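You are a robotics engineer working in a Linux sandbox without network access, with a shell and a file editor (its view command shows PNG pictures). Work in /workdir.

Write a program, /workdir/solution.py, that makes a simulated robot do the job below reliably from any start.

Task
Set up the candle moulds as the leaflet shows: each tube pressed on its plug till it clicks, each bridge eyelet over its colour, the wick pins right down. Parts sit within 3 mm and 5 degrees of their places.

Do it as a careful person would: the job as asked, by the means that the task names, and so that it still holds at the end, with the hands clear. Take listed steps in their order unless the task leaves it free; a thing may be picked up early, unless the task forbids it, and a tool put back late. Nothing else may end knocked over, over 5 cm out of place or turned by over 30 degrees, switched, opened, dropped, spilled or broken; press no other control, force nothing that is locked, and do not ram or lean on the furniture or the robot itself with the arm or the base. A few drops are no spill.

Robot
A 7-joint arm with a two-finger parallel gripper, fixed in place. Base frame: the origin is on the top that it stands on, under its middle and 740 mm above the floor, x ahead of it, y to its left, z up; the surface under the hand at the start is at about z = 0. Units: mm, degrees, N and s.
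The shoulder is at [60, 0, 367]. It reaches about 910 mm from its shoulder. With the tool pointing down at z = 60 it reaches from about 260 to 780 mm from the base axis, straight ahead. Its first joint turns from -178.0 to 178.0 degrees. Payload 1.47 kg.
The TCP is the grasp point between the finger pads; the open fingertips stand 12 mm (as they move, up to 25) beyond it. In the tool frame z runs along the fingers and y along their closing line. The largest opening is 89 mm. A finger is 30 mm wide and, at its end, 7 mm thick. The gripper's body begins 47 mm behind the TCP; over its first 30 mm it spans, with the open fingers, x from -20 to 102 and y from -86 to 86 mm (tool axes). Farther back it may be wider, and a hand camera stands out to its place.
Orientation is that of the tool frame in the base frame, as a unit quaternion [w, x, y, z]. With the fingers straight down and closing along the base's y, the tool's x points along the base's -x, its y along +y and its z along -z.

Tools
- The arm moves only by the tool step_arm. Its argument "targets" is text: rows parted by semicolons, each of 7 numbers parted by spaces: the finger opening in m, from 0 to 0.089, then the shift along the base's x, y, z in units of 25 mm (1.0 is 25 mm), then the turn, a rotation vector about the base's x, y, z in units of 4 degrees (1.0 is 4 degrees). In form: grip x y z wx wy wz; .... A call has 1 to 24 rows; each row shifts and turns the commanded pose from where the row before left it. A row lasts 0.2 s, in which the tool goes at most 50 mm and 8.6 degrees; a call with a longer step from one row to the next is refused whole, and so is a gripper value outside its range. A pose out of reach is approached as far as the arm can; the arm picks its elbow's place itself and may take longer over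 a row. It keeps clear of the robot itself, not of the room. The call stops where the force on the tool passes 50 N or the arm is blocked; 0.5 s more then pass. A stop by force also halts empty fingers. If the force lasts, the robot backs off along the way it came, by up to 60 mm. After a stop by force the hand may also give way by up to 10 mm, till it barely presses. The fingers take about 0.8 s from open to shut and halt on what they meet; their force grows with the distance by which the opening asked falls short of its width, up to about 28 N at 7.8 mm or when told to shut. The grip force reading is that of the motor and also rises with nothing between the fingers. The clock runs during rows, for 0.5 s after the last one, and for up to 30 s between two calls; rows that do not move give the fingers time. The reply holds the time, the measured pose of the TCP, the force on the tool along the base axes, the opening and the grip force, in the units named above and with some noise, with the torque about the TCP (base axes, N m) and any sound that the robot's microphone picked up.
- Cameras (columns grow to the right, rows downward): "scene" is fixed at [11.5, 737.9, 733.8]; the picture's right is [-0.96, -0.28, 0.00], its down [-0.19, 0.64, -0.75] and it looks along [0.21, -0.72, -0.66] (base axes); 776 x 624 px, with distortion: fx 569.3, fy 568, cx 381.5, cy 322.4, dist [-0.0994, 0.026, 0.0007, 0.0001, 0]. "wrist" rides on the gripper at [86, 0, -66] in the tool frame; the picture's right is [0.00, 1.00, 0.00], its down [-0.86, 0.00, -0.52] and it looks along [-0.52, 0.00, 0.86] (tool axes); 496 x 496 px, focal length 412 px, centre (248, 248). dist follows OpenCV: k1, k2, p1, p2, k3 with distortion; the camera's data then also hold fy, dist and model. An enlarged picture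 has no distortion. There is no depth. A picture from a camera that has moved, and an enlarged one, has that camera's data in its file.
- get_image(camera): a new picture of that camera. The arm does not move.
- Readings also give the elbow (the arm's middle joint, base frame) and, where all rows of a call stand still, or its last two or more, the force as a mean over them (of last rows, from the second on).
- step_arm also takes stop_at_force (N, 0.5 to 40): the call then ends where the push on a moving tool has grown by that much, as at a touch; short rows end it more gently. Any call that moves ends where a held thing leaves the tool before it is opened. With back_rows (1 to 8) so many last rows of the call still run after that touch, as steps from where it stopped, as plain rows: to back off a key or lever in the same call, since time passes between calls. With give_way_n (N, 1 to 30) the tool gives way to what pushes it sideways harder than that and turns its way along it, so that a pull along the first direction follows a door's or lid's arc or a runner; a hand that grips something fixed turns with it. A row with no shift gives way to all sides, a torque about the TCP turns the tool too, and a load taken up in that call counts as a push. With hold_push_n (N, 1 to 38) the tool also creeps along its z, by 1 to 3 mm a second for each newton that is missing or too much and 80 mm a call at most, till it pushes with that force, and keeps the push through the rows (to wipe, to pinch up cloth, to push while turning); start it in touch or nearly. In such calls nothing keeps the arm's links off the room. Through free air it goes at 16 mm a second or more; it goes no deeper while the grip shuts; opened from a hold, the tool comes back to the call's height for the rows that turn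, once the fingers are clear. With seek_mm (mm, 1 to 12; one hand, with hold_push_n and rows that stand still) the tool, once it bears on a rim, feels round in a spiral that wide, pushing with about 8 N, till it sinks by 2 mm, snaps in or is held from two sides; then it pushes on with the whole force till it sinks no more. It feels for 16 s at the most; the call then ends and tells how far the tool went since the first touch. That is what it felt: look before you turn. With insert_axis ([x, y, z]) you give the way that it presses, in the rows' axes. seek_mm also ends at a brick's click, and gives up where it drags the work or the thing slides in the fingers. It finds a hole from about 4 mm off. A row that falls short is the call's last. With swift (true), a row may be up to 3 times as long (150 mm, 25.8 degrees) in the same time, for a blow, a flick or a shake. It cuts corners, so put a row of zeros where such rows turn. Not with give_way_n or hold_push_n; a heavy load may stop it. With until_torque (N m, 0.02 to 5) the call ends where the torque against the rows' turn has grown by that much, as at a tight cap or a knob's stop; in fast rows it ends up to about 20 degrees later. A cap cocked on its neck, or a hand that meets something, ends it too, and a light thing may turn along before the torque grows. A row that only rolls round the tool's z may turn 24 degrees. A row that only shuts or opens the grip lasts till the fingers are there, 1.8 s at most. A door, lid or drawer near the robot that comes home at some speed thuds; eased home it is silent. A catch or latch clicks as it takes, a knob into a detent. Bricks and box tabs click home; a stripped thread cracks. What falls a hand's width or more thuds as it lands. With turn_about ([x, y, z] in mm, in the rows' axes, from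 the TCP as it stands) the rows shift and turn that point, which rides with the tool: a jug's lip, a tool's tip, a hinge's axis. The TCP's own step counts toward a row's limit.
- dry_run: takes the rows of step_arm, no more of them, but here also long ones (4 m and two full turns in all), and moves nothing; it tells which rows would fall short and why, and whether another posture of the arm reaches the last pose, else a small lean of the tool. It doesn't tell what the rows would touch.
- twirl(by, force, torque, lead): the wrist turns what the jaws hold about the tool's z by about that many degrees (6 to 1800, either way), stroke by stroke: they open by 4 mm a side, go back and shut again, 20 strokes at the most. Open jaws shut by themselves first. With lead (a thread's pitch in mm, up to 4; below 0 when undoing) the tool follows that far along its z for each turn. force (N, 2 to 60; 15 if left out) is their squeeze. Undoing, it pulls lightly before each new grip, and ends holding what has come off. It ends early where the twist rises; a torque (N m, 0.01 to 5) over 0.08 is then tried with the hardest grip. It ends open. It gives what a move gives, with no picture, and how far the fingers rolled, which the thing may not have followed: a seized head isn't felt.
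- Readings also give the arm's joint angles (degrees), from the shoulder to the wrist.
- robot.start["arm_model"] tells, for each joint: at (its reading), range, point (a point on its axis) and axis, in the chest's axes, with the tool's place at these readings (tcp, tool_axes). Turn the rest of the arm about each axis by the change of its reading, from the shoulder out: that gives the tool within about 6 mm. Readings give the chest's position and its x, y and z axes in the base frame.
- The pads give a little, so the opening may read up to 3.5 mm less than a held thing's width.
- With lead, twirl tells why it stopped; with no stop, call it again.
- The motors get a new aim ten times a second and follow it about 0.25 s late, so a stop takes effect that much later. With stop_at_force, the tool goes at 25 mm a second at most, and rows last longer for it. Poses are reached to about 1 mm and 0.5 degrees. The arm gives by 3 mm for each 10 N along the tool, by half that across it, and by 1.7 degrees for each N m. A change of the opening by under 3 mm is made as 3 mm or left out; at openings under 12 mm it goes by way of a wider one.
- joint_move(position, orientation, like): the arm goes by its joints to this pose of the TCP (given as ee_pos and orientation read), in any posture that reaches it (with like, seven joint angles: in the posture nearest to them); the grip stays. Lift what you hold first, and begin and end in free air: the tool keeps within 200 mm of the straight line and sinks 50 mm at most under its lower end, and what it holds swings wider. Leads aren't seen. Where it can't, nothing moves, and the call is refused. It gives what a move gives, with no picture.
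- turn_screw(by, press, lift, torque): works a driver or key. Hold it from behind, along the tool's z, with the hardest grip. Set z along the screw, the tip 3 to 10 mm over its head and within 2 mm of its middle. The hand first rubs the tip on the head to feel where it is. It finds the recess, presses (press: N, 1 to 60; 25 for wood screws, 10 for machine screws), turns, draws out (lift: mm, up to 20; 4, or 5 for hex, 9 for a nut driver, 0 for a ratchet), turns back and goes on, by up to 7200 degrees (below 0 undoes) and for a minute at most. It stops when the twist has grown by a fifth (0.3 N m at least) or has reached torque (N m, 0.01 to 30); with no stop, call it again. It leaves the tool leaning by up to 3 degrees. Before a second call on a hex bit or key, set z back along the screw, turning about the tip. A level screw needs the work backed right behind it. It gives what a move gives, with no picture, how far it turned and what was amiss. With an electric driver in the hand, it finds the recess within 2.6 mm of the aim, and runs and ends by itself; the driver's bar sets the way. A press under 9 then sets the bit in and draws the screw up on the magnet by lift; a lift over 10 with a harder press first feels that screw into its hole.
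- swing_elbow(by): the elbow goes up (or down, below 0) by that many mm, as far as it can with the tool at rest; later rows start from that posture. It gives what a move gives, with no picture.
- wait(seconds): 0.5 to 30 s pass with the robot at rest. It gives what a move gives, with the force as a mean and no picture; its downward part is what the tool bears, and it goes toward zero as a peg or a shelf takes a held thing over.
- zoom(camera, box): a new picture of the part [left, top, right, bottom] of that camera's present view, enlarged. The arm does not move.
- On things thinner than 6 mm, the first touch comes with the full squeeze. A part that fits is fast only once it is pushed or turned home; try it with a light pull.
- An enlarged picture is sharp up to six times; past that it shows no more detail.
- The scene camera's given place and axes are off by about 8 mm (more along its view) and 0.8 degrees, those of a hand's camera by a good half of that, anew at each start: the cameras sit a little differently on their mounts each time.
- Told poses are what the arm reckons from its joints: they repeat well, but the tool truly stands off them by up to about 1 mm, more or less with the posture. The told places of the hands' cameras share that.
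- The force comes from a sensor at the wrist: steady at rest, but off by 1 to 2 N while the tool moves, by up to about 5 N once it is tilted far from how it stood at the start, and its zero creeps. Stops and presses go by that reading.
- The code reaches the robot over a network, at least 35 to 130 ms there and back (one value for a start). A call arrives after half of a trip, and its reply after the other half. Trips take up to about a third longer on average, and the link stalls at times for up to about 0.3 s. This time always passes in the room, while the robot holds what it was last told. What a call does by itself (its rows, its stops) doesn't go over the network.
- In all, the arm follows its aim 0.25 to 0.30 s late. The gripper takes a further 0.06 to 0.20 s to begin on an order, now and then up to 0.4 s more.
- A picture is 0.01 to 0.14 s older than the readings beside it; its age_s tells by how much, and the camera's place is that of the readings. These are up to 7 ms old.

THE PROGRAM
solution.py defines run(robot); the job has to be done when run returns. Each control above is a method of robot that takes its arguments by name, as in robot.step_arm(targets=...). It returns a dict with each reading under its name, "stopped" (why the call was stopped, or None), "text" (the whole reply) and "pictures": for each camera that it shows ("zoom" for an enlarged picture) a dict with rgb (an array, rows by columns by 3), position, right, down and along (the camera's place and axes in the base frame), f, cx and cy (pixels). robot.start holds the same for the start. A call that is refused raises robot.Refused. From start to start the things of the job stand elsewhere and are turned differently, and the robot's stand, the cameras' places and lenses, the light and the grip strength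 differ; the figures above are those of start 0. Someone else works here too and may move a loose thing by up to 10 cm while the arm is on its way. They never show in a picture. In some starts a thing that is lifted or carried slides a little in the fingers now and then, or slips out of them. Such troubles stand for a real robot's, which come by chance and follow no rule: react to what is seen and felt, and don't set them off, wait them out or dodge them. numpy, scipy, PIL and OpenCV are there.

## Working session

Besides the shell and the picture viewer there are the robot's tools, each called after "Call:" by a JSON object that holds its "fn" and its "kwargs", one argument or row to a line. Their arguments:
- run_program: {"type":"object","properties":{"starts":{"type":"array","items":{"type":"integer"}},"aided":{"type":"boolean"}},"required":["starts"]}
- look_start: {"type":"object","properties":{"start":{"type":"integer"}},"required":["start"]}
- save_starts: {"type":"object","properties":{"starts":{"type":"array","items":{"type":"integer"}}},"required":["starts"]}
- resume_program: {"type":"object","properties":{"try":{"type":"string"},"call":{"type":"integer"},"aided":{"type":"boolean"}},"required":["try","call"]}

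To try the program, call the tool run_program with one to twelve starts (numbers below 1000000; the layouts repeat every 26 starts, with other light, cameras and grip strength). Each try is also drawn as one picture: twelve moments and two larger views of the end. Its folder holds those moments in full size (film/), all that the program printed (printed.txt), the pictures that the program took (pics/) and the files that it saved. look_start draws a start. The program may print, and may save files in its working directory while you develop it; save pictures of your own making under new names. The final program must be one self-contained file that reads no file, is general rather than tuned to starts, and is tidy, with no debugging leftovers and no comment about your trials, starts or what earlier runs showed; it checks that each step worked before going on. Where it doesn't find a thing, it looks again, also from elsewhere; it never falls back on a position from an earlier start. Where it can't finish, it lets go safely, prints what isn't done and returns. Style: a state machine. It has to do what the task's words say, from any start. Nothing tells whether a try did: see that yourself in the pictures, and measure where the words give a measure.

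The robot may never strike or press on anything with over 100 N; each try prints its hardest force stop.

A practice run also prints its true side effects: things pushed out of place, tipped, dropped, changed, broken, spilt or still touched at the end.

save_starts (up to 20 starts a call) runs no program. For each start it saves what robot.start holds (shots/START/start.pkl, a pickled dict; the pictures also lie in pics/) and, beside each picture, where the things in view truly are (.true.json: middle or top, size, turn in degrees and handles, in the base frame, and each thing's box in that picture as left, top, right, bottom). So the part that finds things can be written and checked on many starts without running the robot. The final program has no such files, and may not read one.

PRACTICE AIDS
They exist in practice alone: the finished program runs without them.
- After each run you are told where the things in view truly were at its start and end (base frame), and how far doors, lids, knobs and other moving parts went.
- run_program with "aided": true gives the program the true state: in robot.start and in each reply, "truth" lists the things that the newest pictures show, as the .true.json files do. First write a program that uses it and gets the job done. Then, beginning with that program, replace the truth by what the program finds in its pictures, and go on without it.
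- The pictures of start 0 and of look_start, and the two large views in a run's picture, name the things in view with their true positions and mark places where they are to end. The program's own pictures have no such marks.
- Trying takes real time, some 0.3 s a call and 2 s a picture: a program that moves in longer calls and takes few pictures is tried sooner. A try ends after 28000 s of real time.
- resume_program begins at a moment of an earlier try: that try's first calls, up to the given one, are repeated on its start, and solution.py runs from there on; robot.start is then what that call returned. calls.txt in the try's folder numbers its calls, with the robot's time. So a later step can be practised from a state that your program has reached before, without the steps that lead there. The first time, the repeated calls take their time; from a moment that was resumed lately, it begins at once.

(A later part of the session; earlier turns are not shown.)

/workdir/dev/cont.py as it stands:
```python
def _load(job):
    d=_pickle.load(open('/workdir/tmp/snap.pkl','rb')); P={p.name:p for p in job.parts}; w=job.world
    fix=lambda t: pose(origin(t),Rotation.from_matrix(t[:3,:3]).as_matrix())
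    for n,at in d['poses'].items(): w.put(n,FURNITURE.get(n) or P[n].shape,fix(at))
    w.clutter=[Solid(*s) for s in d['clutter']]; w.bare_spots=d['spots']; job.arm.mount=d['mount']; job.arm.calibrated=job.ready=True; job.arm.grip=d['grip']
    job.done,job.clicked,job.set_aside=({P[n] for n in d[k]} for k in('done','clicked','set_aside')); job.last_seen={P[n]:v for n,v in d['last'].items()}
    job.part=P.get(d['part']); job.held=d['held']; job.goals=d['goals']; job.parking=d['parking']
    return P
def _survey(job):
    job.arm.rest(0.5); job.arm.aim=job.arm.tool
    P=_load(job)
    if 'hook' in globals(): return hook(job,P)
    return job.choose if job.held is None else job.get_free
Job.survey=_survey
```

```bash
cd /workdir && cat src/m_job.py
```

```text
# ---------------------------------------------------------------- the job

SURVEY_BEARINGS = (-85, -42, 0, 42, 85)
MOST_STEPS, MOST_SETBACKS, MOST_SEARCHES = 600, 8, 3
DETOUR_COST = 20.0


class Job:
    """A state machine: each state is a method that does one thing, checks it and returns the next state."""

    def __init__(self, robot):
        self.arm, self.world = Arm(robot), World()
        self.planner = Planner(self.world)
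        self.plugs, self.tubes, self.pins = ({c: kind(c) for c in COLOURS} for kind in (Plug, Tube, Pin))
        self.bridge = Bridge()
        self.steps = [list(self.plugs.values()), list(self.tubes.values()), [self.bridge], list(self.pins.values())]
        self.parts = list(itertools.chain(*self.steps))
        self.done, self.clicked, self.set_aside, self.doubted = set(), set(), set(), set()
        self.last_seen, self.setbacks, self.searches = {}, collections.Counter(), collections.Counter()
        self.part = self.grasp = self.held = self.goals = self.goal = self.target = None
        self.ready = self.parking = self.inspected = False
        self.fumbles = 0

    def run(self):
        state = self.survey
        for _ in range(MOST_STEPS):
            try:
                state = state()
            except (Trouble, ValueError) as trouble:
                state = self.recover(trouble)
            if state is None:
                break
        self.finish()

    # ------------------------------------------------------------ moving

    def space(self):
        if self.held is None:
            return Space(self.world.obstacles(), self.arm.grip)
        return Space(self.world.obstacles(), self.part.width, apply(self.held, self.part.outline))

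    def go(self, joints):
        """Brings the arm to a posture: straight out of a narrow place, across by the joints, and straight in."""
        arm = self.arm
        across, step = (arm.travel, 25.0) if self.held is None else (arm.convey, GENTLE_STEP)
        first, *stops = self.space().route(arm.joints, joints)
        if first is not arm.joints:
            arm.glide(shifted(arm.aim, origin(tool_pose(first)) - origin(tool_pose(arm.joints))), step)
        for stop in stops:
            across(stop)
        if stops[-1] is not joints:
            arm.glide(tool_pose(joints), step)
        arm.rest(1.0)

    def go_near(self, target, rise=0.0, back=0.0):
        """Brings the tool to a pose from which it can go straight to a target."""
        arm, space, tool = self.arm, self.space(), offset(target, rise, back)
        self.target = target
        near = norm(origin(tool) - origin(arm.tool)) < 45 and norm(rotation_between(arm.tool, tool)) < 20
        if not (near and space.is_straight(arm.tool, tool) and joint_margin(follow(arm.joints, target)) > 3):
            joints, cost = space.rate(tool[None], target[None])
            if not np.isfinite(cost[0]):
                raise Trouble("a pose is out of the arm's reach")
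            self.go(joints[0])
        arm.settle(tool)

    def go_to_any(self, choices):
        """Goes to the first of some postures that the arm gets to; tells whether there was one."""
        for joints in choices:
            with contextlib.suppress(Trouble):
                self.go(joints)
                return True
        return False

    def withdraw(self):
        """Draws the hand up, clear of whatever may lie round it."""
        ways = [origin(tool_pose(way)) for _, way in self.space().ways_out(self.arm.joints)]
        self.arm.shift(min(ways, key=lambda place: max(0, 200 - place[2])) - ways[0], step=GENTLE_STEP)

    def set_fingers(self, opening):
        """Opens or shuts the empty fingers, having drawn the hand up where they could meet something."""
        arm, solids = self.arm, self.world.obstacles()
        if min(Space(solids, width).hand_gaps(arm.tool[None]).min() for width in np.linspace(arm.grip, opening, 6)) < 2:
            self.withdraw()
        arm.set_grip(opening)
        if abs(arm.opening - opening) > 4:
            raise Trouble("the fingers met something")

    # ------------------------------------------------------------ looking

    def tour(self, points, distances, earlier=()):
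        """Sharp views of some points from different sides."""
        views = list(earlier)
        lean, side, farther = grid((15, 27, 38), np.arange(0, 360, 20), (1.0, 1.3))
        directions = heading(side) * np.sin(np.radians(lean))[:, None] + np.cos(np.radians(lean))[:, None] * EZ
        for distance in distances:
            eyes = points.mean(0) + distance * farther[:, None] * directions
            if self.go_to_any(viewpoints(self.space(), self.arm.joints, eyes, points, self.world.solids_of(["leaflet"]),
                                         (38 - lean) / 8 + (farther - 1) * 8, [view.pose for view in views])):
                views.append(self.arm.look_sharp())
                views[-1].screens += self.load()
        return views

    def look_round(self):
        """Turns the camera, from high up, to one part of the table after another."""
        foot = SHOULDER * EX
        for side in SURVEY_BEARINGS[::-1] if self.arm.joints[0] > 0 else SURVEY_BEARINGS:
            eyes = foot + np.array([[440], [500]]) * heading(0.27 * side) + 620 * EZ
            points = patch(pose(foot) @ turn(EZ, side) @ pose(430 * EX), 220, 220, 0)
            if self.go_to_any(viewpoints(self.space(), self.arm.joints, eyes, points, [])):
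                yield side

    def load(self):
        """The solids of the part in the fingers."""
        if self.held is None:
            return []
        return [solid.placed(self.arm.tool @ self.held, 1.0) for solid in self.part.shape.solids]

    def note(self, part, at):
        self.world.put(part.name, part.shape, at)
        self.last_seen[part], self.searches[part] = part.middle(at), 0

    def missing(self):
        return [part for part in self.parts if part.name not in self.world.poses]

    def loose(self):
        """The parts that lie at a known place and are still to be put home."""
        return [part for part in self.parts if part.name in self.world.poses and part not in self.done]

    def find(self, parts, views):
        """Notes those of some parts that two of the views show from near."""
        for part in parts:
            at = part.recognise(views, self.world)
            if at is not None:
                self.last_seen[part] = part.middle(at)
                if well_shown(part.middle(at), views):
                    self.note(part, at)

    def see(self, part, *guesses):
        """Looks from where the hand is whether a part lies near one of some poses, and notes where."""
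        view = self.arm.look_at(apply(np.array(guesses), part.outline), 8)
        for guess in guesses:
            at = part.confirm(guess, [view], 1.4, 2.5, self.world.solids([part.name]))
            if at is not None:
                self.note(part, at)
                return True
        return False

    def expect(self, part, *guesses):
        if not self.see(part, *guesses):
            self.world.forget(part.name)
            raise Trouble(f"the {part.name} is not where it should be")

    def stand_is_unmoved(self):
        at, blockers = self.world.poses["stand"], self.world.solids(["stand"]) + self.load()
        seen, agreement = fit(STAND, at, [self.arm.look()], (2, 2, 0.5, 0, 0, 0.6), blockers=blockers)
        points = apply(self.part.home, self.part.outline)
        return agreement > 0.45 and norm(apply(seen, points) - apply(at, points)).max() < self.part.play

    # ------------------------------------------------------------ where the parts belong

    def home(self, part):
        """A part's place: a tube's is on its plug and a pin's under its eyelet, as those were last seen."""
        at = self.world.poses["stand"] @ part.home
        if isinstance(part, Tube):
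            guide = self.world.poses[self.plugs[part.colour].name] @ pose(PLUG_HEIGHT * EZ)
        elif isinstance(part, Pin):
            guide = self.world.poses[self.bridge.name] @ pose((SEAT_X[part.colour], 0, BRIDGE_THICKNESS))
        else:
            return at
        return shifted(at, (origin(guide) - origin(at)) * [1, 1, 0])

    def is_home(self, part):
        return (part.apart(self.world.poses[part.name], self.world.poses["stand"] @ part.home) < (3.5, 4.5)).all()

    def is_covered(self, part):
        """Whether a later step has put something on it."""
        if isinstance(part, Plug):
            return self.tubes[part.colour] in self.done
        later = {Tube: [self.bridge], Bridge: self.pins.values(), Pin: []}[type(part)]
        return not self.done.isdisjoint(later)

    def parkings(self, part, near):
        """Sets of poses in which a part could be set aside, the better sets first."""
        for rests in part.parkings():
            spots = self.planner.spots(part, norm(apply(rests, part.outline)[..., :2]).max() + 20, near)
            if spots:
                yield shifted(rests[None], np.array(spots)[:, None]).reshape(-1, 4, 4)

    def plan_home(self, part):
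        goals = shifted(self.home(part), np.outer(part.drops, EZ))
        return Plan(*self.planner.grasp(part, goals), goals, False)

    def plan_aside(self, part):
        for goals in self.parkings(part, self.last_seen[part]):
            plan = Plan(*self.planner.grasp(part, goals), goals, True)
            if np.isfinite(plan.cost):
                return plan
        return Plan(np.inf, None, None, True)

    def begin(self, part, plan):
        self.part, (_, self.grasp, self.goals, self.parking) = part, plan
        return self.reach

    # ------------------------------------------------------------ states: finding things

    def survey(self):
        """Finds the stand, the two boards, the leaflet and whatever else is in the way."""
        self.arm.shift(max(0, 420 - self.arm.tool[2, 3]) * EZ, step=40)
        views = [self.arm.look() for _ in self.look_round()]
        if not views:
            raise Trouble("there is no place to look from")
        found = find_furniture(views)
        for name, shape in FURNITURE.items():
            self.world.put(name, shape, found[shape][0])
        self.world.clutter = find_clutter(views) + [self.world.wall(), UNSEEN_PARTS]
        self.world.bare_spots = find_bare_table(views)
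        return self.calibrate

    def calibrate(self):
        """Measures the stand, and how the camera sits on the hand."""
        points, views = patch(self.world.poses["stand"], 125, 35, 40), []
        for distances in ((310, 310, 310, 250), (330, 270)):
            views = self.tour(points, distances, views)
            found = fit_stand(self.world.poses["stand"], views)
            if found is not None:
                self.arm.mount, self.world.poses["stand"] = found
                self.arm.calibrated = True
                return self.take_stock
        raise Trouble("the stand was not seen well")

    def take_stock(self):
        """Finds the parts on and round the two boards."""
        views = self.tour(patch(self.world.poses["pin board"], 125, 45, 40), (340, 340))
        self.world.refit("pin board", views)
        self.find_pins(views)
        self.find([self.bridge], views)
        views = self.tour(patch(self.world.poses["tube board"], 105, 125, 25), (360, 360, 360))
        self.world.refit("tube board", views)
        self.find([*self.plugs.values(), *self.tubes.values()], views)
        self.world.clutter.remove(UNSEEN_PARTS)
        self.ready = True
        return self.choose

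    def find_pins(self, views):
        """Looks into the holders, with the pin board either way round."""
        def in_holders(board):
            holders = [solid.placed(board) for solid in PIN_BOARD.solids]
            found = {pin: pin.confirm(board @ pose((x, y, BOARD_TOP)), views, 1.5, 2, holders)
                     for pin, (x, y) in zip(self.pins.values(), HOLDERS)}
            return board, {pin: at for pin, at in found.items() if at is not None}

        boards = self.world.poses["pin board"] @ turn(EZ, [0, 180])
        self.world.poses["pin board"], found = max(map(in_holders, boards), key=lambda trial: len(trial[1]))
        for pin, at in found.items():
            self.note(pin, at)

    def hiding_places(self, part):
        """Where a part was last seen, then wherever a view from high up hints at it, then round about."""
        board = "tube board" if isinstance(part, (Plug, Tube)) else "pin board"
        start = self.last_seen.get(part, origin(self.world.poses[board]))
        yield start
        hints = [place for _ in self.look_round() for place in part.hints(self.arm.look_sharp(), self.world)]
        hints.sort(key=lambda place: norm(place - start))
        yield from spread_out(hints, 70)[:4]
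        if self.searches[part] > 1 or not hints:
            yield from start + 170 * heading(np.arange(0, 360, 72) + 25 * self.searches[part])

    def search(self):
        """Looks for a part that is not where it should be, and takes in what else has changed there."""
        part, world = self.part, self.world
        self.searches[part] += 1
        self.withdraw()
        self.arm.set_grip(WIDE_OPEN)
        for place in self.hiding_places(part):
            views = self.tour(patch(pose(place * [1, 1, 0]), 100, 100, 25), (360, 360, 360))
            for name in ("tube board", "pin board"):
                if well_shown(origin(world.poses[name]), views):
                    world.refit(name, views)
            for other in self.loose():
                if well_shown(self.last_seen[other], views):
                    world.put(other.name, other.shape, other.confirm(world.poses[other.name], views, 2.5, 3,
                                                                     world.solids([other.name])))
            self.find(self.missing(), views)
            if part.name in world.poses:
                break
        return self.choose

    def inspect(self):
        """Looks the stand over, and takes up again whatever on it is not as it was left."""
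        world, before = self.world, self.world.poses["stand"]
        if self.held is None:
            self.set_fingers(WIDE_OPEN)
        views = self.tour(patch(before, 125, 30, 70), (320, 320, 320))
        if not world.refit("stand", views):
            raise Trouble("the stand was not found")
        for part in self.done:
            world.poses[part.name] = world.poses["stand"] @ inverse(before) @ world.poses[part.name]
        self.doubted.clear()
        for part in [part for part in self.parts[::-1] if part in self.done]:
            if isinstance(part, Plug) and self.is_covered(part):
                continue
            at = part.confirm(world.poses[part.name], views, 1.5, 2, world.solids([part.name]))
            if at is not None:
                self.note(part, at)
            if at is None or not self.is_home(part):
                self.doubted.add(part)
                if self.held is None and not self.is_covered(part):
                    self.done.remove(part)
                    world.put(part.name, part.shape, at)
        self.inspected = True
        if self.held is None:
            return self.choose
        self.goals = shifted(self.home(self.part), np.outer(self.part.drops, EZ))
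        return self.carry

    # ------------------------------------------------------------ states: moving a part

    def choose(self):
        """Takes up the easiest part of the first step that is not done."""
        self.target = None
        step = next((step for step in self.steps if not self.done.issuperset(step)), None)
        if step is None:
            return None if self.inspected else self.inspect
        at_hand = [part for part in step if part in self.loose()]
        for part in self.missing():
            if self.searches[part] < (MOST_SEARCHES if part in step and not at_hand else 1):
                self.part = part
                return self.search
        for part in at_hand:
            if self.is_home(part):
                self.part = part
                return self.finish_part
        for tube in self.tubes.values():
            if tube in self.loose() and tube not in self.set_aside and tube.may_roll_off(
                    self.world.poses[tube.name], self.world.poses["tube board"]):
                plan = self.plan_aside(tube)
                if np.isfinite(plan.cost):
                    return self.begin(tube, plan)
        return self.choose_way(at_hand) if at_hand else None

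    def choose_way(self, parts):
        """Plans to take a part straight home, or by way of a place where it can be taken better."""
        plans = {part: self.plan_home(part) for part in parts}
        part = min(parts, key=lambda part: plans[part].cost - 10 * (part is self.part))
        direct = plans[part]
        if direct.cost > DETOUR_COST + 10 and (part not in self.set_aside or np.isinf(direct.cost)):
            for other in sorted(parts, key=lambda other: other is not part):
                detour = self.plan_aside(other)
                if detour.cost + DETOUR_COST < direct.cost:
                    return self.begin(other, detour)
        if np.isinf(direct.cost):
            self.part = part
            self.world.forget(part.name)
            raise Trouble(f"the {part.name} cannot be taken where it lies")
        return self.begin(part, direct)

    def reach(self):
        """Brings the open hand near the part, and makes sure that it and its neighbours still lie there."""
        part, poses = self.part, self.world.poses
        at = poses[part.name]
        cost = self.planner.taking(part, (at @ self.grasp)[None])[0]
        self.go_near(at @ self.grasp, back=PICK_BACK)
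        self.arm.set_grip(part.width + PICK_ROOM)
        self.expect(part, at)
        for tube in self.tubes.values():
            if tube is not part and tube in self.loose() and norm(self.last_seen[tube] - self.last_seen[part]) < 110:
                self.see(tube, poses[tube.name])
        changed = self.planner.taking(part, (poses[part.name] @ self.grasp)[None])[0] > cost + 6
        return self.choose if changed or (part.apart(at, poses[part.name]) > (5, 6)).any() else self.take

    def take(self):
        """Grips the part and lifts it clear."""
        arm, part, at = self.arm, self.part, self.world.poses[self.part.name]
        tool = at @ self.grasp
        arm.settle(offset(tool, back=PICK_BACK))
        self.world.forget(part.name)
        self.clicked.discard(part)
        self.inspected, self.fumbles, arm.sounds = False, 0, ""
        if not arm.line(offset(arm.aim, back=-PICK_BACK), step=5, stop_at_force=5):
            raise Trouble(f"the hand met something on its way to the {part.name}")
        arm.settle(tool)
        arm.set_grip(part.width - 4.5)
        if not arm.holds(part.width):
            raise Trouble(f"the fingers did not get the {part.name}")
        self.held = inverse(arm.tool) @ at
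        for shift in self.planner.way_out(part, at, arm.tool)[1]:
            arm.glide(shifted(arm.aim, shift), LIFT_STEP)
        return self.carry

    def carry(self):
        """Brings the part over its place."""
        part = self.part
        self.goal = self.planner.place(part, self.held, self.goals, self.arm.tool)
        if self.goal is None:
            return self.choose_other_place
        self.go_near(self.goal @ inverse(self.held), rise=part.hover)
        return self.aim if self.parking or self.inspected or self.stand_is_unmoved() else self.inspect

    def choose_other_place(self):
        """Finds a place to set aside a part that cannot be put home as it is held."""
        for goals in self.parkings(self.part, origin(self.arm.tool)):
            if self.planner.place(self.part, self.held, goals, self.arm.tool) is not None:
                self.goals, self.parking = goals, True
                return self.carry
        raise Trouble(f"there is no place to set the {self.part.name} down")

    def aim(self):
        """Measures how the part sits in the fingers."""
        arm, part = self.arm, self.part
        at = arm.tool @ self.held
        seen = part.in_fingers(at, arm.tool, arm.look_at(apply(at, part.outline), 10))
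        if seen is None and not self.parking:
            raise Trouble(f"the {part.name} was not seen well in the fingers")
        if seen is not None:
            self.held = inverse(arm.tool) @ seen
            if (part.apart(at, seen) > (4, 5)).any():
                self.target = None
                raise Trouble(f"the {part.name} has slid in the fingers")
        return self.put

    def put(self):
        """Lowers the part till it touches, and feels round for its seat where it touches too early."""
        arm, part = self.arm, self.part
        tool = self.goal @ inverse(self.held)
        entry, slack, turns = (6, 8, []) if self.parking else (part.entry, part.slack, [0, 180, 90, 270])
        arm.settle(offset(tool, part.hover))
        for miss in [0 * EX, *(1.6 * heading(np.array(turns) + 45 * self.fumbles))]:
            arm.settle(offset(shifted(tool, miss), entry + 4))
            arm.shift(-(entry + 7) * EZ, step=1.5 if entry < 50 else 3, stop_at_force=part.touch)
            if not arm.holds(part.width):
                raise Trouble(f"the {part.name} slipped out")
            if arm.tool[2, 3] - tool[2, 3] < slack:
                return self.let_go
        raise Trouble(f"the {part.name} did not go in")

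    def let_go(self):
        """Opens the fingers, draws back and looks where the part stands."""
        arm, part = self.arm, self.part
        at, self.held = arm.tool @ self.held, None
        self.note(part, at)
        self.listen()
        arm.set_grip(part.width + RELEASE_ROOM)
        arm.glide(offset(arm.aim, back=RELEASE_BACK), step=10)
        if self.parking:
            self.set_aside.add(part)
            self.expect(part, self.goal, at)
            return self.choose
        self.expect(part, self.home(part), at)
        if not self.is_home(part):
            raise Trouble(f"the {part.name} is not quite in its place")
        return self.finish_part

    def finish_part(self):
        """Presses a tube on till it clicks and a pin right down."""
        part = self.part
        if isinstance(part, Tube):
            if part not in self.clicked:
                self.press(part.width - 12, 38)
            if part not in self.clicked and self.height(part) > 0.9:
                raise Trouble(f"the {part.name} did not click")
        elif isinstance(part, Pin) and self.height(part) > 1.2:
            self.press(0, 5)
        if not self.is_home(part):
            raise Trouble(f"the {part.name} is not quite in its place")
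        self.done.add(part)
        return self.choose

    def listen(self):
        if "snap" in self.arm.sounds:
            self.clicked.add(self.part)

    def height(self, part):
        return self.world.poses[part.name][2, 3] - part.home[2, 3]

    def press(self, opening, force):
        """Presses on top of the part with the fingertips, up to a force, and looks at it."""
        arm, part = self.arm, self.part
        tool = self.planner.press(part, opening)
        self.inspected = False
        self.set_fingers(opening)
        self.go_near(tool, rise=PRESS_HOVER)
        arm.settle(offset(tool, 4))
        arm.press(force, tool[2, 3] - self.height(part) - 2)
        self.listen()
        arm.shift(30 * EZ)
        self.expect(part, self.home(part), self.world.poses[part.name])

    # ------------------------------------------------------------ states: trouble, and ending

    def recover(self, trouble):
        """Goes on after a step that did not work, unless that keeps happening."""
        print(f"Setback: {trouble}")
        self.setbacks[self.part] += 1
        if self.setbacks[self.part] > (MOST_SETBACKS if self.ready else 2):
            return None
        return self.get_free if self.ready else self.survey

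    def get_free(self):
        """Draws the hand back from where a step stopped, and tries that step another way."""
        arm, part = self.arm, self.part
        arm.rest(0.5)
        arm.aim = arm.tool
        dropped = self.held is not None and not arm.holds(part.width)
        if self.target is not None and not dropped:
            self.planner.failed.append(self.target)
        self.target = None
        if dropped:
            self.last_seen[part], self.held = part.middle(arm.tool @ self.held), None
        if self.held is not None:
            self.fumbles += 1
            self.back_off(rise=np.clip(self.goals[0, 2, 3] + part.hover - (arm.tool @ self.held)[2, 3], 8, 120))
            return self.carry if self.fumbles < 3 else self.choose_other_place
        if 0 < arm.grip < part.width:
            arm.set_grip(max(arm.opening, part.width) + RELEASE_ROOM)
        self.back_off(back=RELEASE_BACK)
        if dropped and self.done:
            self.withdraw()
            return self.inspect
        return self.choose

    def back_off(self, rise=0.0, back=0.0):
        """Moves the tool up or back along the fingers, as far as that is free."""
        for share in (1, 0.5, 0.25):
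            tool = offset(self.arm.aim, share * rise, share * back)
            if self.space().is_straight(self.arm.aim, tool):
                self.arm.line(tool, step=8, stop_at_force=12)
                break

    def finish(self):
        """Sets down whatever is still held, leaves the hand clear and tells how far the job got."""
        arm = self.arm
        with contextlib.suppress(Trouble):
            if self.held is not None:
                if arm.holds(self.part.width):
                    arm.shift(-arm.tool[2, 3] * EZ, step=4, stop_at_force=4)
                self.held = None
                arm.set_grip(self.part.width + RELEASE_ROOM)
                self.back_off(back=RELEASE_BACK)
            self.withdraw()
        undone = [part.name for part in self.parts if part not in self.done]
        doubted = [part.name for part in self.parts if part in self.done & self.doubted]
        print(f"Not done: {', '.join(undone)}." if undone else "The candle moulds are set up.")
        if doubted:
            print(f"Not seen in place at the last look: {', '.join(doubted)}.")


def run(robot):
    Job(robot).run()
```

```bash
cd /workdir && cat src/l_plan.py; cat src/j_parts.py
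```

```text
# ---------------------------------------------------------------- choosing how to take and place a part

PICK_ROOM, PICK_BACK, RELEASE_ROOM, RELEASE_BACK, PRESS_HOVER = 16.0, 70.0, 11.0, 55.0, 14.0
Plan = collections.namedtuple("Plan", "cost grasp goals parking")


def offset(tools, rise=0.0, back=0.0):
    """Tool poses raised, and drawn back along the fingers."""
    return shifted(tools, rise * EZ) @ pose((0, 0, -back))


class Planner:
    """Rates tool poses by the room round the hand and by the arm's posture, and shuns those that failed."""

    def __init__(self, world):
        self.world, self.failed = world, []

    def costs(self, tools, stages, stops):
        """stages lists what must be free near each pose: a space, with the tool's rise and its way back.

        stops lists, also by rise and way back, the places between which the arm must go straight.
        """
        costs = np.where(z_axis(tools)[..., 2] < -0.05, 0.0, np.inf)
        for space, rise, back in stages:
            live = np.isfinite(costs)
            costs[live] = np.maximum(costs[live], crowding(space.hand_gaps(offset(tools[live], rise, back))))
        live = np.isfinite(costs)
        if live.any():
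            costs[live] += stages[-1][0].rate(*(offset(tools[live], *stop) for stop in stops))[1]
        costs += (angle_between(z_axis(tools), -EZ) / 35) ** 2
        for tool in self.failed:
            change = norm(origin(tools) - origin(tool)) / 40 + norm(tools[..., :3, :3] - tool[:3, :3]).max(-1) / 0.6
            costs += 15 * np.exp(-change ** 2)
        return costs

    def taking(self, part, tools):
        shut = Space(self.world.obstacles([part.name]), part.width)
        wide = Space(self.world.obstacles(), part.width + PICK_ROOM)
        stages = [(shut, 0, 0)] + [(wide, 0, back) for back in (0, 20, 45, PICK_BACK)]
        return self.costs(tools, stages, [(0, PICK_BACK), (0, 0)])

    def placing(self, part, goals, holds):
        """The cost of putting a part at each goal with each hold; a goal counts the worse the higher it is."""
        solids = self.world.obstacles([part.name])
        shut, wide = Space(solids, part.width), Space(solids, part.width + RELEASE_ROOM)
        goals = goals.reshape(-1, *[1] * (holds.ndim - 2), 4, 4)
        stages = [(shut, 0, 0)] + [(wide, 0, back) for back in (0, 25, RELEASE_BACK)]
        stages += [(shut, share * part.hover, 0) for share in (0.5, 1)]
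        stops = [(part.hover, 0), (0, 0), (0, RELEASE_BACK)]
        return self.costs(goals @ holds, stages, stops) + goals[..., 2, 3] - goals[..., 2, 3].min()

    def grasp(self, part, goals):
        """The cost of the best way to bring a part to one of some poses, and the grasp, in the part's frame."""
        holds, costs = part.grasps
        spun = turn(EZ, part.spins)[:, None] @ holds
        taking = self.taking(part, self.world.poses[part.name] @ spun)
        costs = costs + taking.min(0)
        best = np.argsort(costs)[:max(24, 480 // len(goals))]
        best = best[np.isfinite(costs[best])]
        if len(best) == 0:
            return np.inf, None
        totals = costs[best] + self.placing(part, goals, spun[:, best]).min((0, 1))
        at, found = self.world.poses[part.name], (np.inf, None)
        for total, hold in zip(np.sort(totals)[:20], best[np.argsort(totals)]):
            if total + 2 < found[0]:
                grasp = spun[taking[:, hold].argmin(), hold]
                found = min(found, (total + self.way_out(part, at, at @ grasp)[0], grasp), key=lambda pair: pair[0])
        return found

    def place(self, part, held, goals, tool_now):
        """The best of some poses, spun about the part's axis, for a part as it is held; None where none will do."""
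        spins = turn(EZ, part.spins)
        poses = goals[:, None] @ spins
        tools, nearly_down = poses @ inverse(held), shifted(goals, 1.5 * EZ)
        turning = norm(tools[..., :3, :3] - tool_now[:3, :3]).max(-1)
        at_hand = (turning < 0.2) & (norm(origin(tools - tool_now)[..., :2]) < 25)
        costs = self.placing(part, nearly_down, spins @ inverse(held)) + np.minimum(1.5, 4 * turning) - 5 * at_hand
        return poses[np.unravel_index(costs.argmin(), costs.shape)] if np.isfinite(costs.min()) else None

    def press(self, part, opening):
        """The tool pose that lays the fingertips on top of a part."""
        tilts = np.outer([-1, 1], [0, 1, 2, 3, 4, 6, 9, 15, 30]).ravel()
        top = self.world.poses[part.name] @ pose(part.length * EZ)
        holds = turn(EY, 180 + tilts) @ pose(np.outer((0.6 * tilts).clip(-11, 11), EX) - finger_reach(opening) * EZ)
        tools = pose(origin(top)) @ turn(EZ, part.spins)[:, None] @ holds
        space = Space(self.world.obstacles([part.name]), opening)
        stops = [(PRESS_HOVER, 0), (-2, 0)]
        costs = self.costs(tools, [(space, *stop) for stop in stops], stops) + np.abs(tilts) ** 1.7
        if not np.isfinite(costs.min()):
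            raise Trouble(f"the {part.name} cannot be reached for pressing")
        return tools[np.unravel_index(costs.argmin(), costs.shape)]

    def way_out(self, part, at, tool):
        """The cost and the shifts of lifting a part clear, going sideways first where something hangs over it."""
        others, outline = self.world.solids([part.name]), apply(at, part.outline)
        clear = [rise for rise in (45, 60, 105) if gaps(outline + rise * EZ, 0 * outline[:, 0], others).min() > 8]
        rise = min(clear, default=45)
        space = Space(self.world.obstacles([part.name]), part.width, apply(inverse(tool), outline))
        at_start = space.hand_gaps(offset(tool[None], 4))[0]

        def cost(way):
            corners = np.cumsum(way, 0)
            path = np.vstack([np.linspace(a, b, int(norm(b - a) / 6) + 2) for a, b in zip([4 * EZ, *corners], corners)])
            squeeze = ((at_start.clip(None, 12) - space.hand_gaps(shifted(tool, path))) / at_start.clip(3, 12)).max()
            return 30 * max(squeeze, 0) ** 2 + (norm(np.array(way)).sum() - rise) / 30

        ways = [[rise * EZ]]
        if cost(ways[0]) > 2:
            ways += [[7 * EZ, length * side, (rise - 7) * EZ] for length in (15, 30, 50, 80, 120)
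                     for side in heading(np.arange(0, 360, 22.5))]
        ends = shifted(tool, np.array([np.sum(way, 0) for way in ways]))
        costs = [cost(way) for way in ways] + space.rate(np.broadcast_to(tool, ends.shape), ends)[1].clip(0, 60) / 3
        return costs.min(), ways[costs.argmin()]

    def spots(self, part, room, near):
        """A few bare places on the table with some room round them."""
        spots = self.world.bare_spots
        free = np.min([solid.distance(spots + 10 * EZ) for solid in self.world.obstacles([part.name]) + ROBOT_BASE], 0)
        costs = np.abs(norm(spots - SHOULDER * EX) - 400) / 2 + norm(spots - near) / 2 - free.clip(0, room + 60)
        return spread_out(spots[[i for i in np.argsort(costs) if free[i] > room][:80]], 70)[:3]


# ---------------------------------------------------------------- finding the loose parts

def in_pixels(view, size):
    """A size (mm) on the table, as it shows in the middle of a view."""
    return np.clip(size * view.f / view.depth(view.at_height(view.middle, 20)), 1, 60)


def light_spots(view, radius):
    """Where a view has more red or more blue than nearly all of a ring of a radius (mm) round that place."""
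    radius = in_pixels(view, radius)
    light = np.log(cv2.GaussianBlur(view.rgb, (0, 0), radius / 8)[..., ::2] + 8)
    shifts = np.round(radius * heading(np.arange(0, 360, 30))[:, :2]).astype(int)
    return sum((light > np.roll(light, shift, (0, 1)) + 0.15).any(-1).astype(np.uint8) for shift in shifts) > 9


def thin_things(view, width):
    """How far each pixel differs from what is usual in a square of a width (mm) round it."""
    usual = cv2.medianBlur(view.rgb.astype(np.uint8), 2 * int(in_pixels(view, width / 2)) + 1).astype(np.float32)
    return np.abs(np.log((cv2.GaussianBlur(view.rgb, (0, 0), 0.8) + 8) / (usual + 8))).max(-1)


def colour_mask(view, colour):
    """One where a pixel has a colour, and less where it might, as teal is dulled by the glow of the wood."""
    if colour not in view.cache:
        _, red, blue = np.moveaxis(view.tones(0.8), -1, 0)
        if colour == "red":
            mask = (red + 0.8 * blue > 0.33) & (red > 0.48)
        elif colour == "yellow":
            mask = (blue + 0.9 * red < -0.38) & (blue < -0.58)
        elif colour == "teal":
            mask = (0.75 * (red < -0.13) + 0.25 * (red < -0.27)) * (blue > -0.35)
        elif colour == "cream":
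            mask = light_spots(view, 15) & (red > -0.05) & (red < 0.36) & (blue > -0.4) & (blue < 0)
            mask = cv2.morphologyEx(mask.astype(np.uint8), cv2.MORPH_OPEN, square(view, 5))
        else:
            mask = above(thin_things(view, 11), 0.1, 0.05)
        view.cache[colour] = mask.astype(np.float32)
    return view.cache[colour]


def square(view, size):
    """A square of about a size (mm) on the table, in pixels."""
    return np.ones([int(np.clip(size * view.f / view.eye[2], 3, 25))] * 2)


def blobs(view, colour, smallest, largest, known):
    """The patches of a colour, not on a known solid, whose area (square mm) lies in a range: mask and middle."""
    shades = colour_mask(view, colour).copy()
    rows, columns = np.nonzero(shades)
    places = view.at_height(np.column_stack([columns, rows]), 0)
    shades[rows, columns] *= ~hidden(known + view.screens, view.eye, places) & (norm(places) < 950)
    for level in np.unique(shades[shades > 0]):
        mask = (shades >= level).astype(np.uint8)
        count, labels, _, middles = cv2.connectedComponentsWithStats(cv2.dilate(mask, square(view, 6)))
        sizes = np.bincount(labels.ravel(), mask.ravel())
        for i in range(1, count):
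            if smallest < sizes[i] * (view.depth(view.at_height(middles[i], 30)) / view.f) ** 2 < largest:
                yield (mask * (labels == i)).astype(np.float32), middles[i]


def painted_side(radius, low, high):
    """Points on a cylinder's side, and their outward normals times the areas they stand for."""
    angles, shares = grid(np.arange(0, 360, 10), np.linspace(0.1, 0.9, 5))
    points = radius * heading(angles) + (low + shares[:, None] * (high - low)) * EZ
    return np.stack([points, heading(angles) * 2 * np.pi * radius * (high - low) / len(angles)])


def painted_end(inner, outer, middle, normal):
    """The same for a flat ring."""
    angles, shares = grid(np.arange(0, 360, 15), np.linspace(0.15, 0.85, 4))
    points = middle + np.sqrt(inner ** 2 + shares[:, None] * (outer ** 2 - inner ** 2)) * heading(angles)
    return np.stack([points, 0 * points + normal * np.pi * (outer ** 2 - inner ** 2) / len(angles)])


def painted_drum(radius, low, high):
    return np.hstack([painted_side(radius, low, high), painted_end(0, radius, low * EZ, -EZ),
                      painted_end(0, radius, high * EZ, EZ)])


def seen_paint(paint, poses, view):
    """For each pose, the painted points, and how many square pixels each stands for."""
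    points, normals = apply(poses, paint[0]), paint[1] @ np.swapaxes(poses[:, :3, :3], 1, 2)
    return points, np.maximum(dot(normals, view.eye - points), 0) * view.f ** 2 / view.depth(points).clip(1) ** 3


def evidence(shape, at, views, blockers, tolerance):
    """The number of a shape's edge points that lie near a seen edge, less a price for each that should."""
    total = 0.0
    for view in views:
        scan = Scan(view, shape, at, 4 * tolerance, blockers)
        if scan.count:
            total += (scan.support(tolerance * scan.per_mm / scan.step)[:, HALF_SCAN] - 0.35).sum()
    return total


def grasps(width, tilts, anchors, insets, offsets, face, wanted):
    """Tool poses in a part's frame that close along its y axis, and a cost for each.

    An anchor on the part lies on the pad, at an inset from its tip and an offset from its middle.
    face holds points at which the pads can touch; the wanted number of them should lie on the pad.
    """
    tip = finger_reach(width)
    tools = np.array([pose(anchor) @ turn(EY, 180 + tilt) @ pose((offset, 0, inset - tip))
                      for tilt, anchor, inset, offset in itertools.product(tilts, anchors, insets, offsets)])
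    local = apply(inverse(tools), face)
    touching = ((np.abs(local[..., 0]) < 13.5) & (local[..., 2] < tip) & (local[..., 2] > tip - 30)).sum(1)
    costs = (2 * np.maximum(1, wanted / touching.clip(1)) ** 2 + np.abs(local.mean(1)[:, 0]) / 6
             + angle_between(z_axis(tools), -EZ).clip(0, 30) / 10)
    return tools[touching > 0.5 * wanted], costs[touching > 0.5 * wanted]


def axis_points(low, high):
    return np.arange(low + 0.25, high, 0.5)[:, None] * EZ


class Part:
    """A loose part that is round about its z axis.

    home is its place in the stand's frame. On its way there it may first touch at the height entry above it,
    and it is in once it is no higher than slack; drops are the heights from which it may be let go.
    sway is how far a guess at its tilt may be off, play how far its place may be, and touch the force with which
    it is set down.
    """

    spins = np.arange(0, 360, 15.0)
    sway, play, touch, drops = 5.0, 2.2, 5.0, (0.0,)

    def __init__(self, name, colour, shape, paints, width, length, home):
        self.name, self.colour, self.shape, self.paints = name, colour, shape, paints
        self.width, self.length, self.home = width, length, pose(home)
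        self.outline = np.vstack([solid.outline() for solid in shape.solids])

    def middle(self, at):
        return origin(at) + z_axis(at) * self.length / 2

    def apart(self, a, b):
        """How far two poses differ: the shift of the middle and the turn."""
        return np.array([norm(self.middle(a) - self.middle(b)), angle_between(z_axis(a), z_axis(b))])

    def resting(self, axes):
        """Poses with these z axes, centred over the origin, that touch the floor at height zero."""
        poses = np.array([along((0, 0, 0), axis) @ pose((0, 0, -self.length / 2)) for axis in axes])
        return shifted(poses, -apply(poses, self.outline)[..., 2].min(1)[:, None] * EZ)

    def lying(self, step):
        return self.resting(heading(np.arange(0, 360, step)))

    def leaning(self, slopes, step):
        return self.resting([EZ + slope * side for slope in slopes for side in heading(np.arange(0, 360, step))])

    def rests(self):
        """The ways in which it may be found."""
        return np.concatenate([self.resting([EZ, -EZ]), self.lying(7.5), self.leaning((0.17, 0.36), 30)])

    def parkings(self):
        """The ways in which it can be set aside, the better first."""
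        return [self.resting([EZ]), self.lying(45)]

    def colour_share(self, poses, views, blockers=()):
        """For each pose, how much of what should be coloured is; a half where none of it shows."""
        right, total = np.full(len(poses), 4.0), 8.0
        for view, (colour, paint) in itertools.product(views, self.paints.items()):
            points, areas = seen_paint(paint, poses, view)
            areas = areas * view.shows(points, blockers) / view.f ** 2 * 1e5
            right = right + dot(areas, sample(colour_mask(view, colour), view.project(points)))
            total = total + areas.sum(1)
        return right / total

    def covering(self, view, mask, middle, floor):
        """Resting poses whose coloured faces would cover a blob."""
        paint, = self.paints.values()
        poses = shifted(self.rests(), floor * EZ + view.at_height(middle, floor + 20) * [1, 1, 0])
        for _ in range(2):
            points, areas = seen_paint(paint, poses, view)
            centres = (points * areas[..., None]).sum(1) / areas.sum(1)[:, None].clip(1e-6)
            poses = shifted(poses, view.at_height(middle, centres[:, 2]) - centres)
        points, areas = seen_paint(paint, poses, view)
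        areas = areas * view.shows(points)
        both = dot(areas, sample(mask, view.project(points)))
        overlaps = both / (areas.sum(1) + mask.sum() - both)
        return poses[overlaps > max(0.25, 0.6 * overlaps.max())]

    def patches(self, view, world):
        """The blobs in a view that may belong to it."""
        colour, = self.paints
        return blobs(view, colour, self.width, 3 * self.width ** 2, world.coloured(colour, self.name))

    def hints(self, view, world):
        """Places at which a view from afar may show it."""
        return [view.at_height(middle, 25) for _, middle in self.patches(view, world)]

    def guesses(self, views, world):
        return [at for view in views for mask, middle in self.patches(view, world)
                for floor in world.floors(view, middle) for at in self.covering(view, mask, middle, floor)]

    def fit(self, at, views, shift, tilt, blockers=(), reaches=(6.0, 2.5)):
        frame = pose(self.middle(at), at[:3, :3])
        return fit(self.shape, at, views, [shift] * 3 + [tilt, tilt, 0], frame, blockers, reaches)

    def confirm(self, at, views, shift, tilt, blockers):
        """The pose near a guess at which the views show it; None where they do not."""
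        fits = [self.fit(at, views, shift, tilt, blockers)]
        if fits[0][1] < 0.8:
            fits.append(self.fit(at, views, shift + 2.5, 1.5 * tilt, blockers, (12, 6, 2.5)))
        at, agreement = max(fits, key=lambda found: found[1])
        coloured = self.colour_share(at[None], views, blockers)[0]
        return at if agreement > np.interp(coloured, (0.05, 0.1, 0.3), (0.87, 0.73, 0.58)) else None

    def in_fingers(self, at, tool, view):
        """Its pose between the pads, where it may have swung or slid down from a guess; None where it is not seen."""
        def slid(down):
            return fit(self.shape, shifted(at, -down * EZ), [view], (6, 0.4, 6, 0.7, 14, 0.5), pads, (), (18, 8, 2.5))

        pads = tool @ pose((finger_reach(self.width) - 8) * EZ)
        near, far = fit(self.shape, at, [view], (2, 0.4, 2, 0.7, 3, 0.5), pads, (), (5, 2.5)), slid(0)
        seen, agreement = far if far[1] > near[1] + 0.02 else near
        if agreement < 0.58:
            seen, agreement = max(map(slid, (12, 24, 36, 48)), key=lambda found: found[1])
        return seen if agreement > 0.58 else None

    def recognise(self, views, world):
        """The pose that the views bear out best; None where there is none."""
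        blockers, poses = world.solids([self.name]), np.array(self.guesses(views, world))
        if len(poses) == 0:
            return None
        shares = self.colour_share(poses, views, blockers)
        poses = poses[[i for i in np.argsort(-shares)[:140] if shares[i] > 0.2]]
        tried = []
        for at in sorted(poses, key=lambda at: -evidence(self.shape, at, views, blockers, 1.5)):
            if len(tried) < 7 and all((self.apart(at, other) > (6, 4 * self.sway)).any() for other in tried):
                tried.append(at)
        found = [at for at in (self.confirm(at, views, 3.5, self.sway, blockers) for at in tried) if at is not None]
        return max(found, key=lambda at: evidence(self.shape, at, views, blockers, 0.4), default=None)


class Plug(Part):
    sway, entry, slack, hover = 8.0, STAND_TOP - SEAT_FLOOR, 2.8, 40.0

    def __init__(self, colour):
        radius = TUBE_RADIUS[colour] + 1.5
        super().__init__(f"{colour} plug", colour, PLUG[colour], {colour: painted_drum(radius - 0.5, 0, 18)},
                         2 * radius, PLUG_HEIGHT, (SEAT_X[colour], 0, SEAT_FLOOR))
        self.grasps = grasps(self.width, np.arange(-165, 181, 15), [10.4 * EZ], (3.5, 6.5), (-9, 0, 9),
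                             axis_points(0, FLANGE_TOP), 14)

    def rests(self):
        return np.concatenate([self.resting([EZ, -EZ]), self.lying(22.5), self.leaning([0.42], 45)])


class Tube(Part):
    entry, slack, hover = PLUG_HEIGHT - FLANGE_TOP, 4.0, 40.0

    def __init__(self, colour):
        radius = TUBE_RADIUS[colour]
        super().__init__(f"{colour} tube", colour, TUBE[colour], {colour: painted_side(radius + 0.3, *BAND)},
                         2 * radius, TUBE_LENGTH, (SEAT_X[colour], 0, SEAT_FLOOR + FLANGE_TOP))
        self.grasps = grasps(self.width, np.arange(-165, 181, 15), [z * EZ for z in (25, 35, 45, 55)], (4.5, 9, 14),
                             [0], axis_points(0, TUBE_LENGTH), 52)

    def may_roll_off(self, at, board):
        """Whether it lies on the board so near the edge that it would go over if it rolled a little."""
        at = inverse(board) @ at
        roll = (0.2 * self.width + 4) * unit(np.cross(EZ, z_axis(at)))
        over = (np.abs(self.middle(at) + [roll, -roll])[:, :2] > TUBE_BOARD.solids[0].half[:2]).any()
        return abs(at[2, 2]) < 0.07 and self.middle(at)[2] > self.width / 2 + BOARD_TOP / 2 and over


class Pin(Part):
    sway, touch, drops = 3.0, 4.0, (0.0, 7.0, 14.0)
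    entry, slack, hover = PIN_NECK, 8.0, PIN_NECK + 22

    def __init__(self, colour):
        tip = POST_SHOULDER + BRIDGE_THICKNESS - PIN_NECK
        super().__init__(f"wick pin ({colour})", colour, PIN, {}, 15.0, PIN_LENGTH, (SEAT_X[colour], 0, tip))
        self.grasps = grasps(self.width, np.arange(-75, 76, 15), [PIN_HEAD * EZ], (3, 6), (-9, 0, 9),
                             axis_points(94.5, 107.5), 22)

    def lying(self, step):
        return self.resting(heading(np.arange(0, 360, step)) + 0.063 * EZ)

    def patches(self, view, world):
        return blobs(view, "cream", 40, 800, world.coloured("wick", self.name))

    def head_votes(self, heads, views, world):
        """In how many views there is a light spot at each of some places."""
        blockers = world.solids([self.name])
        return sum(sample(colour_mask(view, "cream"), view.project(heads)) * view.shows(heads, blockers)
                   for view in views)

    def with_shaft(self, heads, views, dips):
        """Poses, with the head at one of some places, whose shafts lie on thin lines."""
        side, dip = grid(np.arange(0, 360, 2), dips)
        ways = heading(side) * np.cos(np.radians(dip))[:, None] - np.sin(np.radians(dip))[:, None] * EZ
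        points = heads[:, None, None] + ways[:, None] * np.arange(16, 98, 6)[:, None]
        thin = sum(sample(colour_mask(view, "steel"), view.project(points)).mean(-1) for view in views) / len(views)
        best = np.column_stack(np.unravel_index(np.argsort(-thin, axis=None)[:15], thin.shape))
        return [along(heads[head] + PIN_HEAD * ways[way], -ways[way]) for head, way in best
                if thin[head, way] > thin.mean() + 0.2 + 0.3 / len(views)]

    def hints(self, view, world):
        return [place for place in super().hints(view, world) if self.with_shaft(place[None], [view], [4])]

    def guesses(self, views, world):
        """Poses at which two views show a head with a shaft."""
        found = []
        for view in views:
            for _, middle in self.patches(view, world):
                heads = view.at_height(middle, np.arange(6, 135, 3))
                votes = self.head_votes(heads, views, world)
                if votes.max() > 1.5:
                    found += self.with_shaft(heads[votes > votes.max() - 0.5], views, np.arange(-20, 84, 4))
        return found

    def recognise(self, views, world):
        """Looks into its eyelet and the holders first."""
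        holders = [world.poses["pin board"] @ pose((x, y, BOARD_TOP)) for x, y in HOLDERS]
        for place in [world.poses["stand"] @ self.home, *holders]:
            if well_shown(apply(place, PIN_HEAD * EZ), views, world.solids([self.name])):
                at = self.confirm(place, views, 1.5, 2, world.solids([self.name]))
                if at is not None and (self.apart(at, place) < (6, 5)).all():
                    return at
        at = super().recognise(views, world)
        return at if at is not None and self.head_votes(apply(at, [PIN_HEAD * EZ]), views, world)[0] > 1.5 else None

    def parkings(self):
        return [self.lying(45)]


class Bridge(Part):
    """The one part that is not round: its x axis runs from the red eyelet to the teal one."""

    spins = np.zeros(1)
    play, entry, slack, hover = 1.3, POST_TOP - POST_SHOULDER, 3.5, 40.0

    def __init__(self):
        paints = {c: painted_end(4.6, 7.2, np.array([SEAT_X[c], 0, BRIDGE_THICKNESS]), EZ) for c in COLOURS}
        super().__init__("bridge", None, BRIDGE, paints, 20.0, BRIDGE_THICKNESS, (0, 0, POST_SHOULDER))
        x, z = grid(np.arange(-129, 130, 2), np.arange(1, 10, 2))
        tools, costs = grasps(self.width, np.arange(-45, 46, 15), [(x, 0, 5) for x in range(-96, 97, 12)],
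                              (3.5, 7), [0], np.column_stack([x, 0 * x, z]), 50)
        self.grasps = np.concatenate([tools, turn(EZ, 180) @ tools]), np.tile(costs, 2)

    def apart(self, a, b):
        return np.array([norm(self.middle(a) - self.middle(b)), norm(rotation_between(a, b))])

    def parkings(self):
        return [turn(EZ, np.arange(0, 360, 30))]

    def patches(self, view, world):
        return [blob for c in COLOURS for blob in blobs(view, c, 25, 400, world.coloured(c, self.name))]

    def guesses(self, views, world):
        """Poses, level from side to side, that put two eyelets on blobs of their colours."""
        found, heights = [], np.arange(BRIDGE_THICKNESS, POST_TOP + 14, 4)
        for view in views:
            rays = [(SEAT_X[c], view.at_height(middle, heights)) for c in COLOURS
                    for _, middle in blobs(view, c, 25, 400, world.coloured(c, self.name))]
            for (x_a, a), (x_b, b) in itertools.combinations(rays, 2):
                spans = b - a[:, None]
                fitting = (np.abs(norm(spans) - (x_b - x_a)) < 2.5) & (np.abs(spans[..., 2]) < 0.5 * (x_b - x_a))
                for i, j in np.argwhere(fitting):
                    slope = turn(EY, angle_between(spans[i, j], EZ) - 90)
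                    found.append(flat(*a[i], bearing(spans[i, j])) @ slope @ pose((-x_a, 0, -BRIDGE_THICKNESS)))
        return found

    def fit(self, at, views, shift, tilt, blockers=(), reaches=(6.0, 2.5)):
        frame = pose(self.middle(at), at[:3, :3])
        return fit(self.shape, at, views, [shift] * 3 + [tilt, tilt / 4, tilt / 4], frame, blockers, reaches)
```

```bash
cd /workdir && cat dev/lv.py; cat dev/tl.py | head -40; ls runs 2>/dev/null | tail -5; ls | head -50; cat src/k_world.py
```

```text
"""views(run): G (current src), world (as after take_stock, cached) and a function giving the sharpened view that begins at a log index"""
import sys; sys.path.insert(0,'/workdir/dev')
from ck import *
def current():
    G={}; exec(compile(''.join(open(n).read() for n in sorted(glob.glob('/workdir/src/*.py'))),'src','exec'),G); return G
def load(run,upto,G=None):
    G=G or current(); f=f'/workdir/tmp/snap_{run}_{upto}.pkl'
    if not os.path.exists(f): os.system(f'cd /workdir; python dev/snap.py {run} {upto} >/dev/null; cp tmp/snap.pkl {f}')
    G['_pickle']=pickle; exec(open('/workdir/dev/cont.py').read().split('def _survey')[0].replace('/workdir/tmp/snap.pkl',f),G)
    R=Replay(run,None); job=G['Job'](R); P=G['_load'](job); L=R.log
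    def view(i):
        job.arm.read(next(L[j][2] for j in range(i,-1,-1) if 'ee_pos' in L[j][2])); R.i=i-1
        return job.arm.zoom(0,0,1) if L[i][0]=='zoom' else job.arm.look_sharp() if L[i+1][0]=='zoom' else job.arm.look()
    sharp=[i for i in range(len(L)-4) if [l[0] for l in L[i:i+5]]==['get_image']+['zoom']*4]
    return G,job,P,view,sharp,L
"""python dev/tl.py run from to name,name : calls with true places"""
import sys; sys.path.insert(0,'/workdir/dev')
from rp import *
L=getlog(sys.argv[1]); N=sys.argv[4].split(',') if len(sys.argv)>4 else []
for i in range(int(sys.argv[2]),int(sys.argv[3])+1):
    n,k,r=L[i]; t=[t for t in r.get('truth',[]) if any(x in t['name'] for x in N)]
    I=lambda v: np.round(v).astype(int).tolist()
    print(i,n[:5],*((len(k.get('targets','').split(';')),r['time_s'],I(r['ee_pos']),r['opening'],I(r['wrist_force'])) if 'ee_pos' in r else ()),*[f"{I(x['centre'])}y{x['yaw']:.0f}t{x['tilt']}" for x in t],r.get('heard',''))
040_start53
040_start54
040_start55
040_start68
040_start74
dev
pics
runs
shots
solution.py
src
start0
tmp


# ---------------------------------------------------------------- what is known of the table

FURNITURE = {"stand": STAND, "tube board": TUBE_BOARD, "pin board": PIN_BOARD, "leaflet": LEAFLET}
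UNSEEN_PARTS = box((-1500, 1500), (-1500, 1500), (0, 125))


class World:
    """Where the things are, by name, as last seen."""

    def __init__(self):
        self.shapes, self.poses = {}, {}
        self.clutter = [box((-1500, 1500), (-1500, 1500), (0, 300))]
        self.bare_spots = np.zeros((0, 3))

    def put(self, name, shape, at):
        """Notes a thing's pose; None stands for unknown."""
        self.shapes[name], self.poses[name] = shape, at
        if at is None:
            self.forget(name)

    def forget(self, name):
        self.poses.pop(name, None)

    def solids_of(self, names, grow=0.0):
        return [solid.placed(at, grow) for name, at in self.poses.items() if name in names
                for solid in self.shapes[name].solids]

    def solids(self, without=()):
        return self.solids_of(set(self.poses) - set(without))

    def obstacles(self, without=()):
        """The things' solids, with room round the leaflet, and the clutter."""
        return self.solids((*without, "leaflet")) + self.solids_of(["leaflet"], 8.0) + self.clutter

    def coloured(self, colour, without):
        """The solids of the known things that may show a colour."""
        likely = {name for name in self.poses if name.split()[0] in (colour, "leaflet", "bridge")}
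        return self.solids_of(likely - {without}, 2.0)

    def floors(self, view, pixel):
        """The heights of the level faces on which a thing seen at a pixel may rest."""
        slabs = [self.shapes[name].solids[0].placed(self.poses[name]) for name in ("stand", "tube board", "pin board")]
        tops = [(slab, slab.frame[2, 3] + slab.half[2]) for slab in slabs + ROBOT_BASE[:1]]
        tops.append((slabs[0], SEAT_FLOOR + FLANGE_TOP))
        return [0.0] + [z for slab, z in tops if slab.distance(view.at_height(pixel, z + 25)) < 55]

    def refit(self, name, views):
        """Measures a piece of furniture anew, wherever the views show it; tells whether they do."""
        shape, before, blockers = self.shapes[name], self.poses[name], self.solids([name])

        def fit_near(guess):
            guess = min(guess @ turn(EZ, [0, 180]), key=lambda way: norm(rotation_between(way, before)))
            return fit(shape, guess, views, (6, 6, 0, 0, 0, 2), blockers=blockers, reaches=(14, 6, 2.5))

        fits = [fit_near(before)]
        if fits[0][1] < 0.72:
            fits += [fit_near(guess) for guess, _ in search_level(LAYERS[shape], views, 2)]
        at, agreement = max(fits, key=lambda found: evidence(shape, found[0], views, blockers, 0.5))
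        if agreement > 0.48:
            self.poses[name] = at
        return agreement > 0.48

    def wall(self):
        """Bounds the hand's way past the end of the work, where nothing has been looked at."""
        board = self.poses["pin board"]
        side = np.sign(dot(origin(board) - origin(self.poses["stand"]), board[:3, 0]))
        return box((side * 300, side * 900), (-900, 900), (0, 1500)).placed(board)


def camera_poses(eyes, target, rolls):
    """Tool poses that point the camera from each eye at the target, rolled about its line of sight."""
    ahead = unit(target - eyes)
    right = unit(np.cross(ahead, EX))
    cameras = pose(eyes, np.stack([right, np.cross(ahead, right), ahead], -1))
    return (cameras[:, None] @ turn(EZ, rolls) @ inverse(CAMERA_IN_TOOL)).reshape(-1, 4, 4)


def viewpoints(space, joints_now, eyes, points, blockers, eye_costs=0.0, earlier=()):
    """A few postures that show most of the points from one of the eyes, unlike the earlier camera poses."""
    rolls, target = np.arange(0, 360, 20.0), points.mean(0)
    tools = camera_poses(eyes, target, rolls)
    cameras = tools @ CAMERA_IN_TOOL
    unseen = hidden(ROBOT_BASE + blockers, eyes[:, None], points)
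    local = apply(inverse(cameras), points)
    slopes = local[..., :2] / local[..., 2:]
    unseen = (np.repeat(unseen, len(rolls), 0) | (np.abs(slopes).max(-1) > 0.57)
              | ((slopes[..., 1] > 0.18) & (np.abs(slopes[..., 0]) > 0.3)))
    joints, costs = space.rate(tools)
    costs += 25 * unseen.mean(1) + np.repeat(eye_costs + np.zeros(len(eyes)), len(rolls))
    costs += crowding(space.hand_gaps(tools) / 3) + np.nan_to_num(norm(joints - joints_now)) / 150
    for camera in earlier:
        costs += np.maximum(0, 50 - angle_between(z_axis(cameras), z_axis(camera))) / 4
        costs += np.maximum(0, 45 - angle_between(cameras[:, 2, :3], camera[2, :3])) / 8
    return spread_out(joints[[i for i in np.argsort(costs)[:60] if np.isfinite(costs[i])]], 35)[:3]


def well_shown(point, views, blockers=()):
    return sum(view.shows(point[None], blockers, 60)[0] and norm(point - view.eye) < 620 for view in views) > 1


def patch(at, half_x, half_y, z):
    """Points spread over a level rectangle."""
    x, y = grid(np.linspace(-half_x, half_x, 5), np.linspace(-half_y, half_y, 5))
    return apply(at, np.column_stack([x, y, np.full(len(x), z)]))
```

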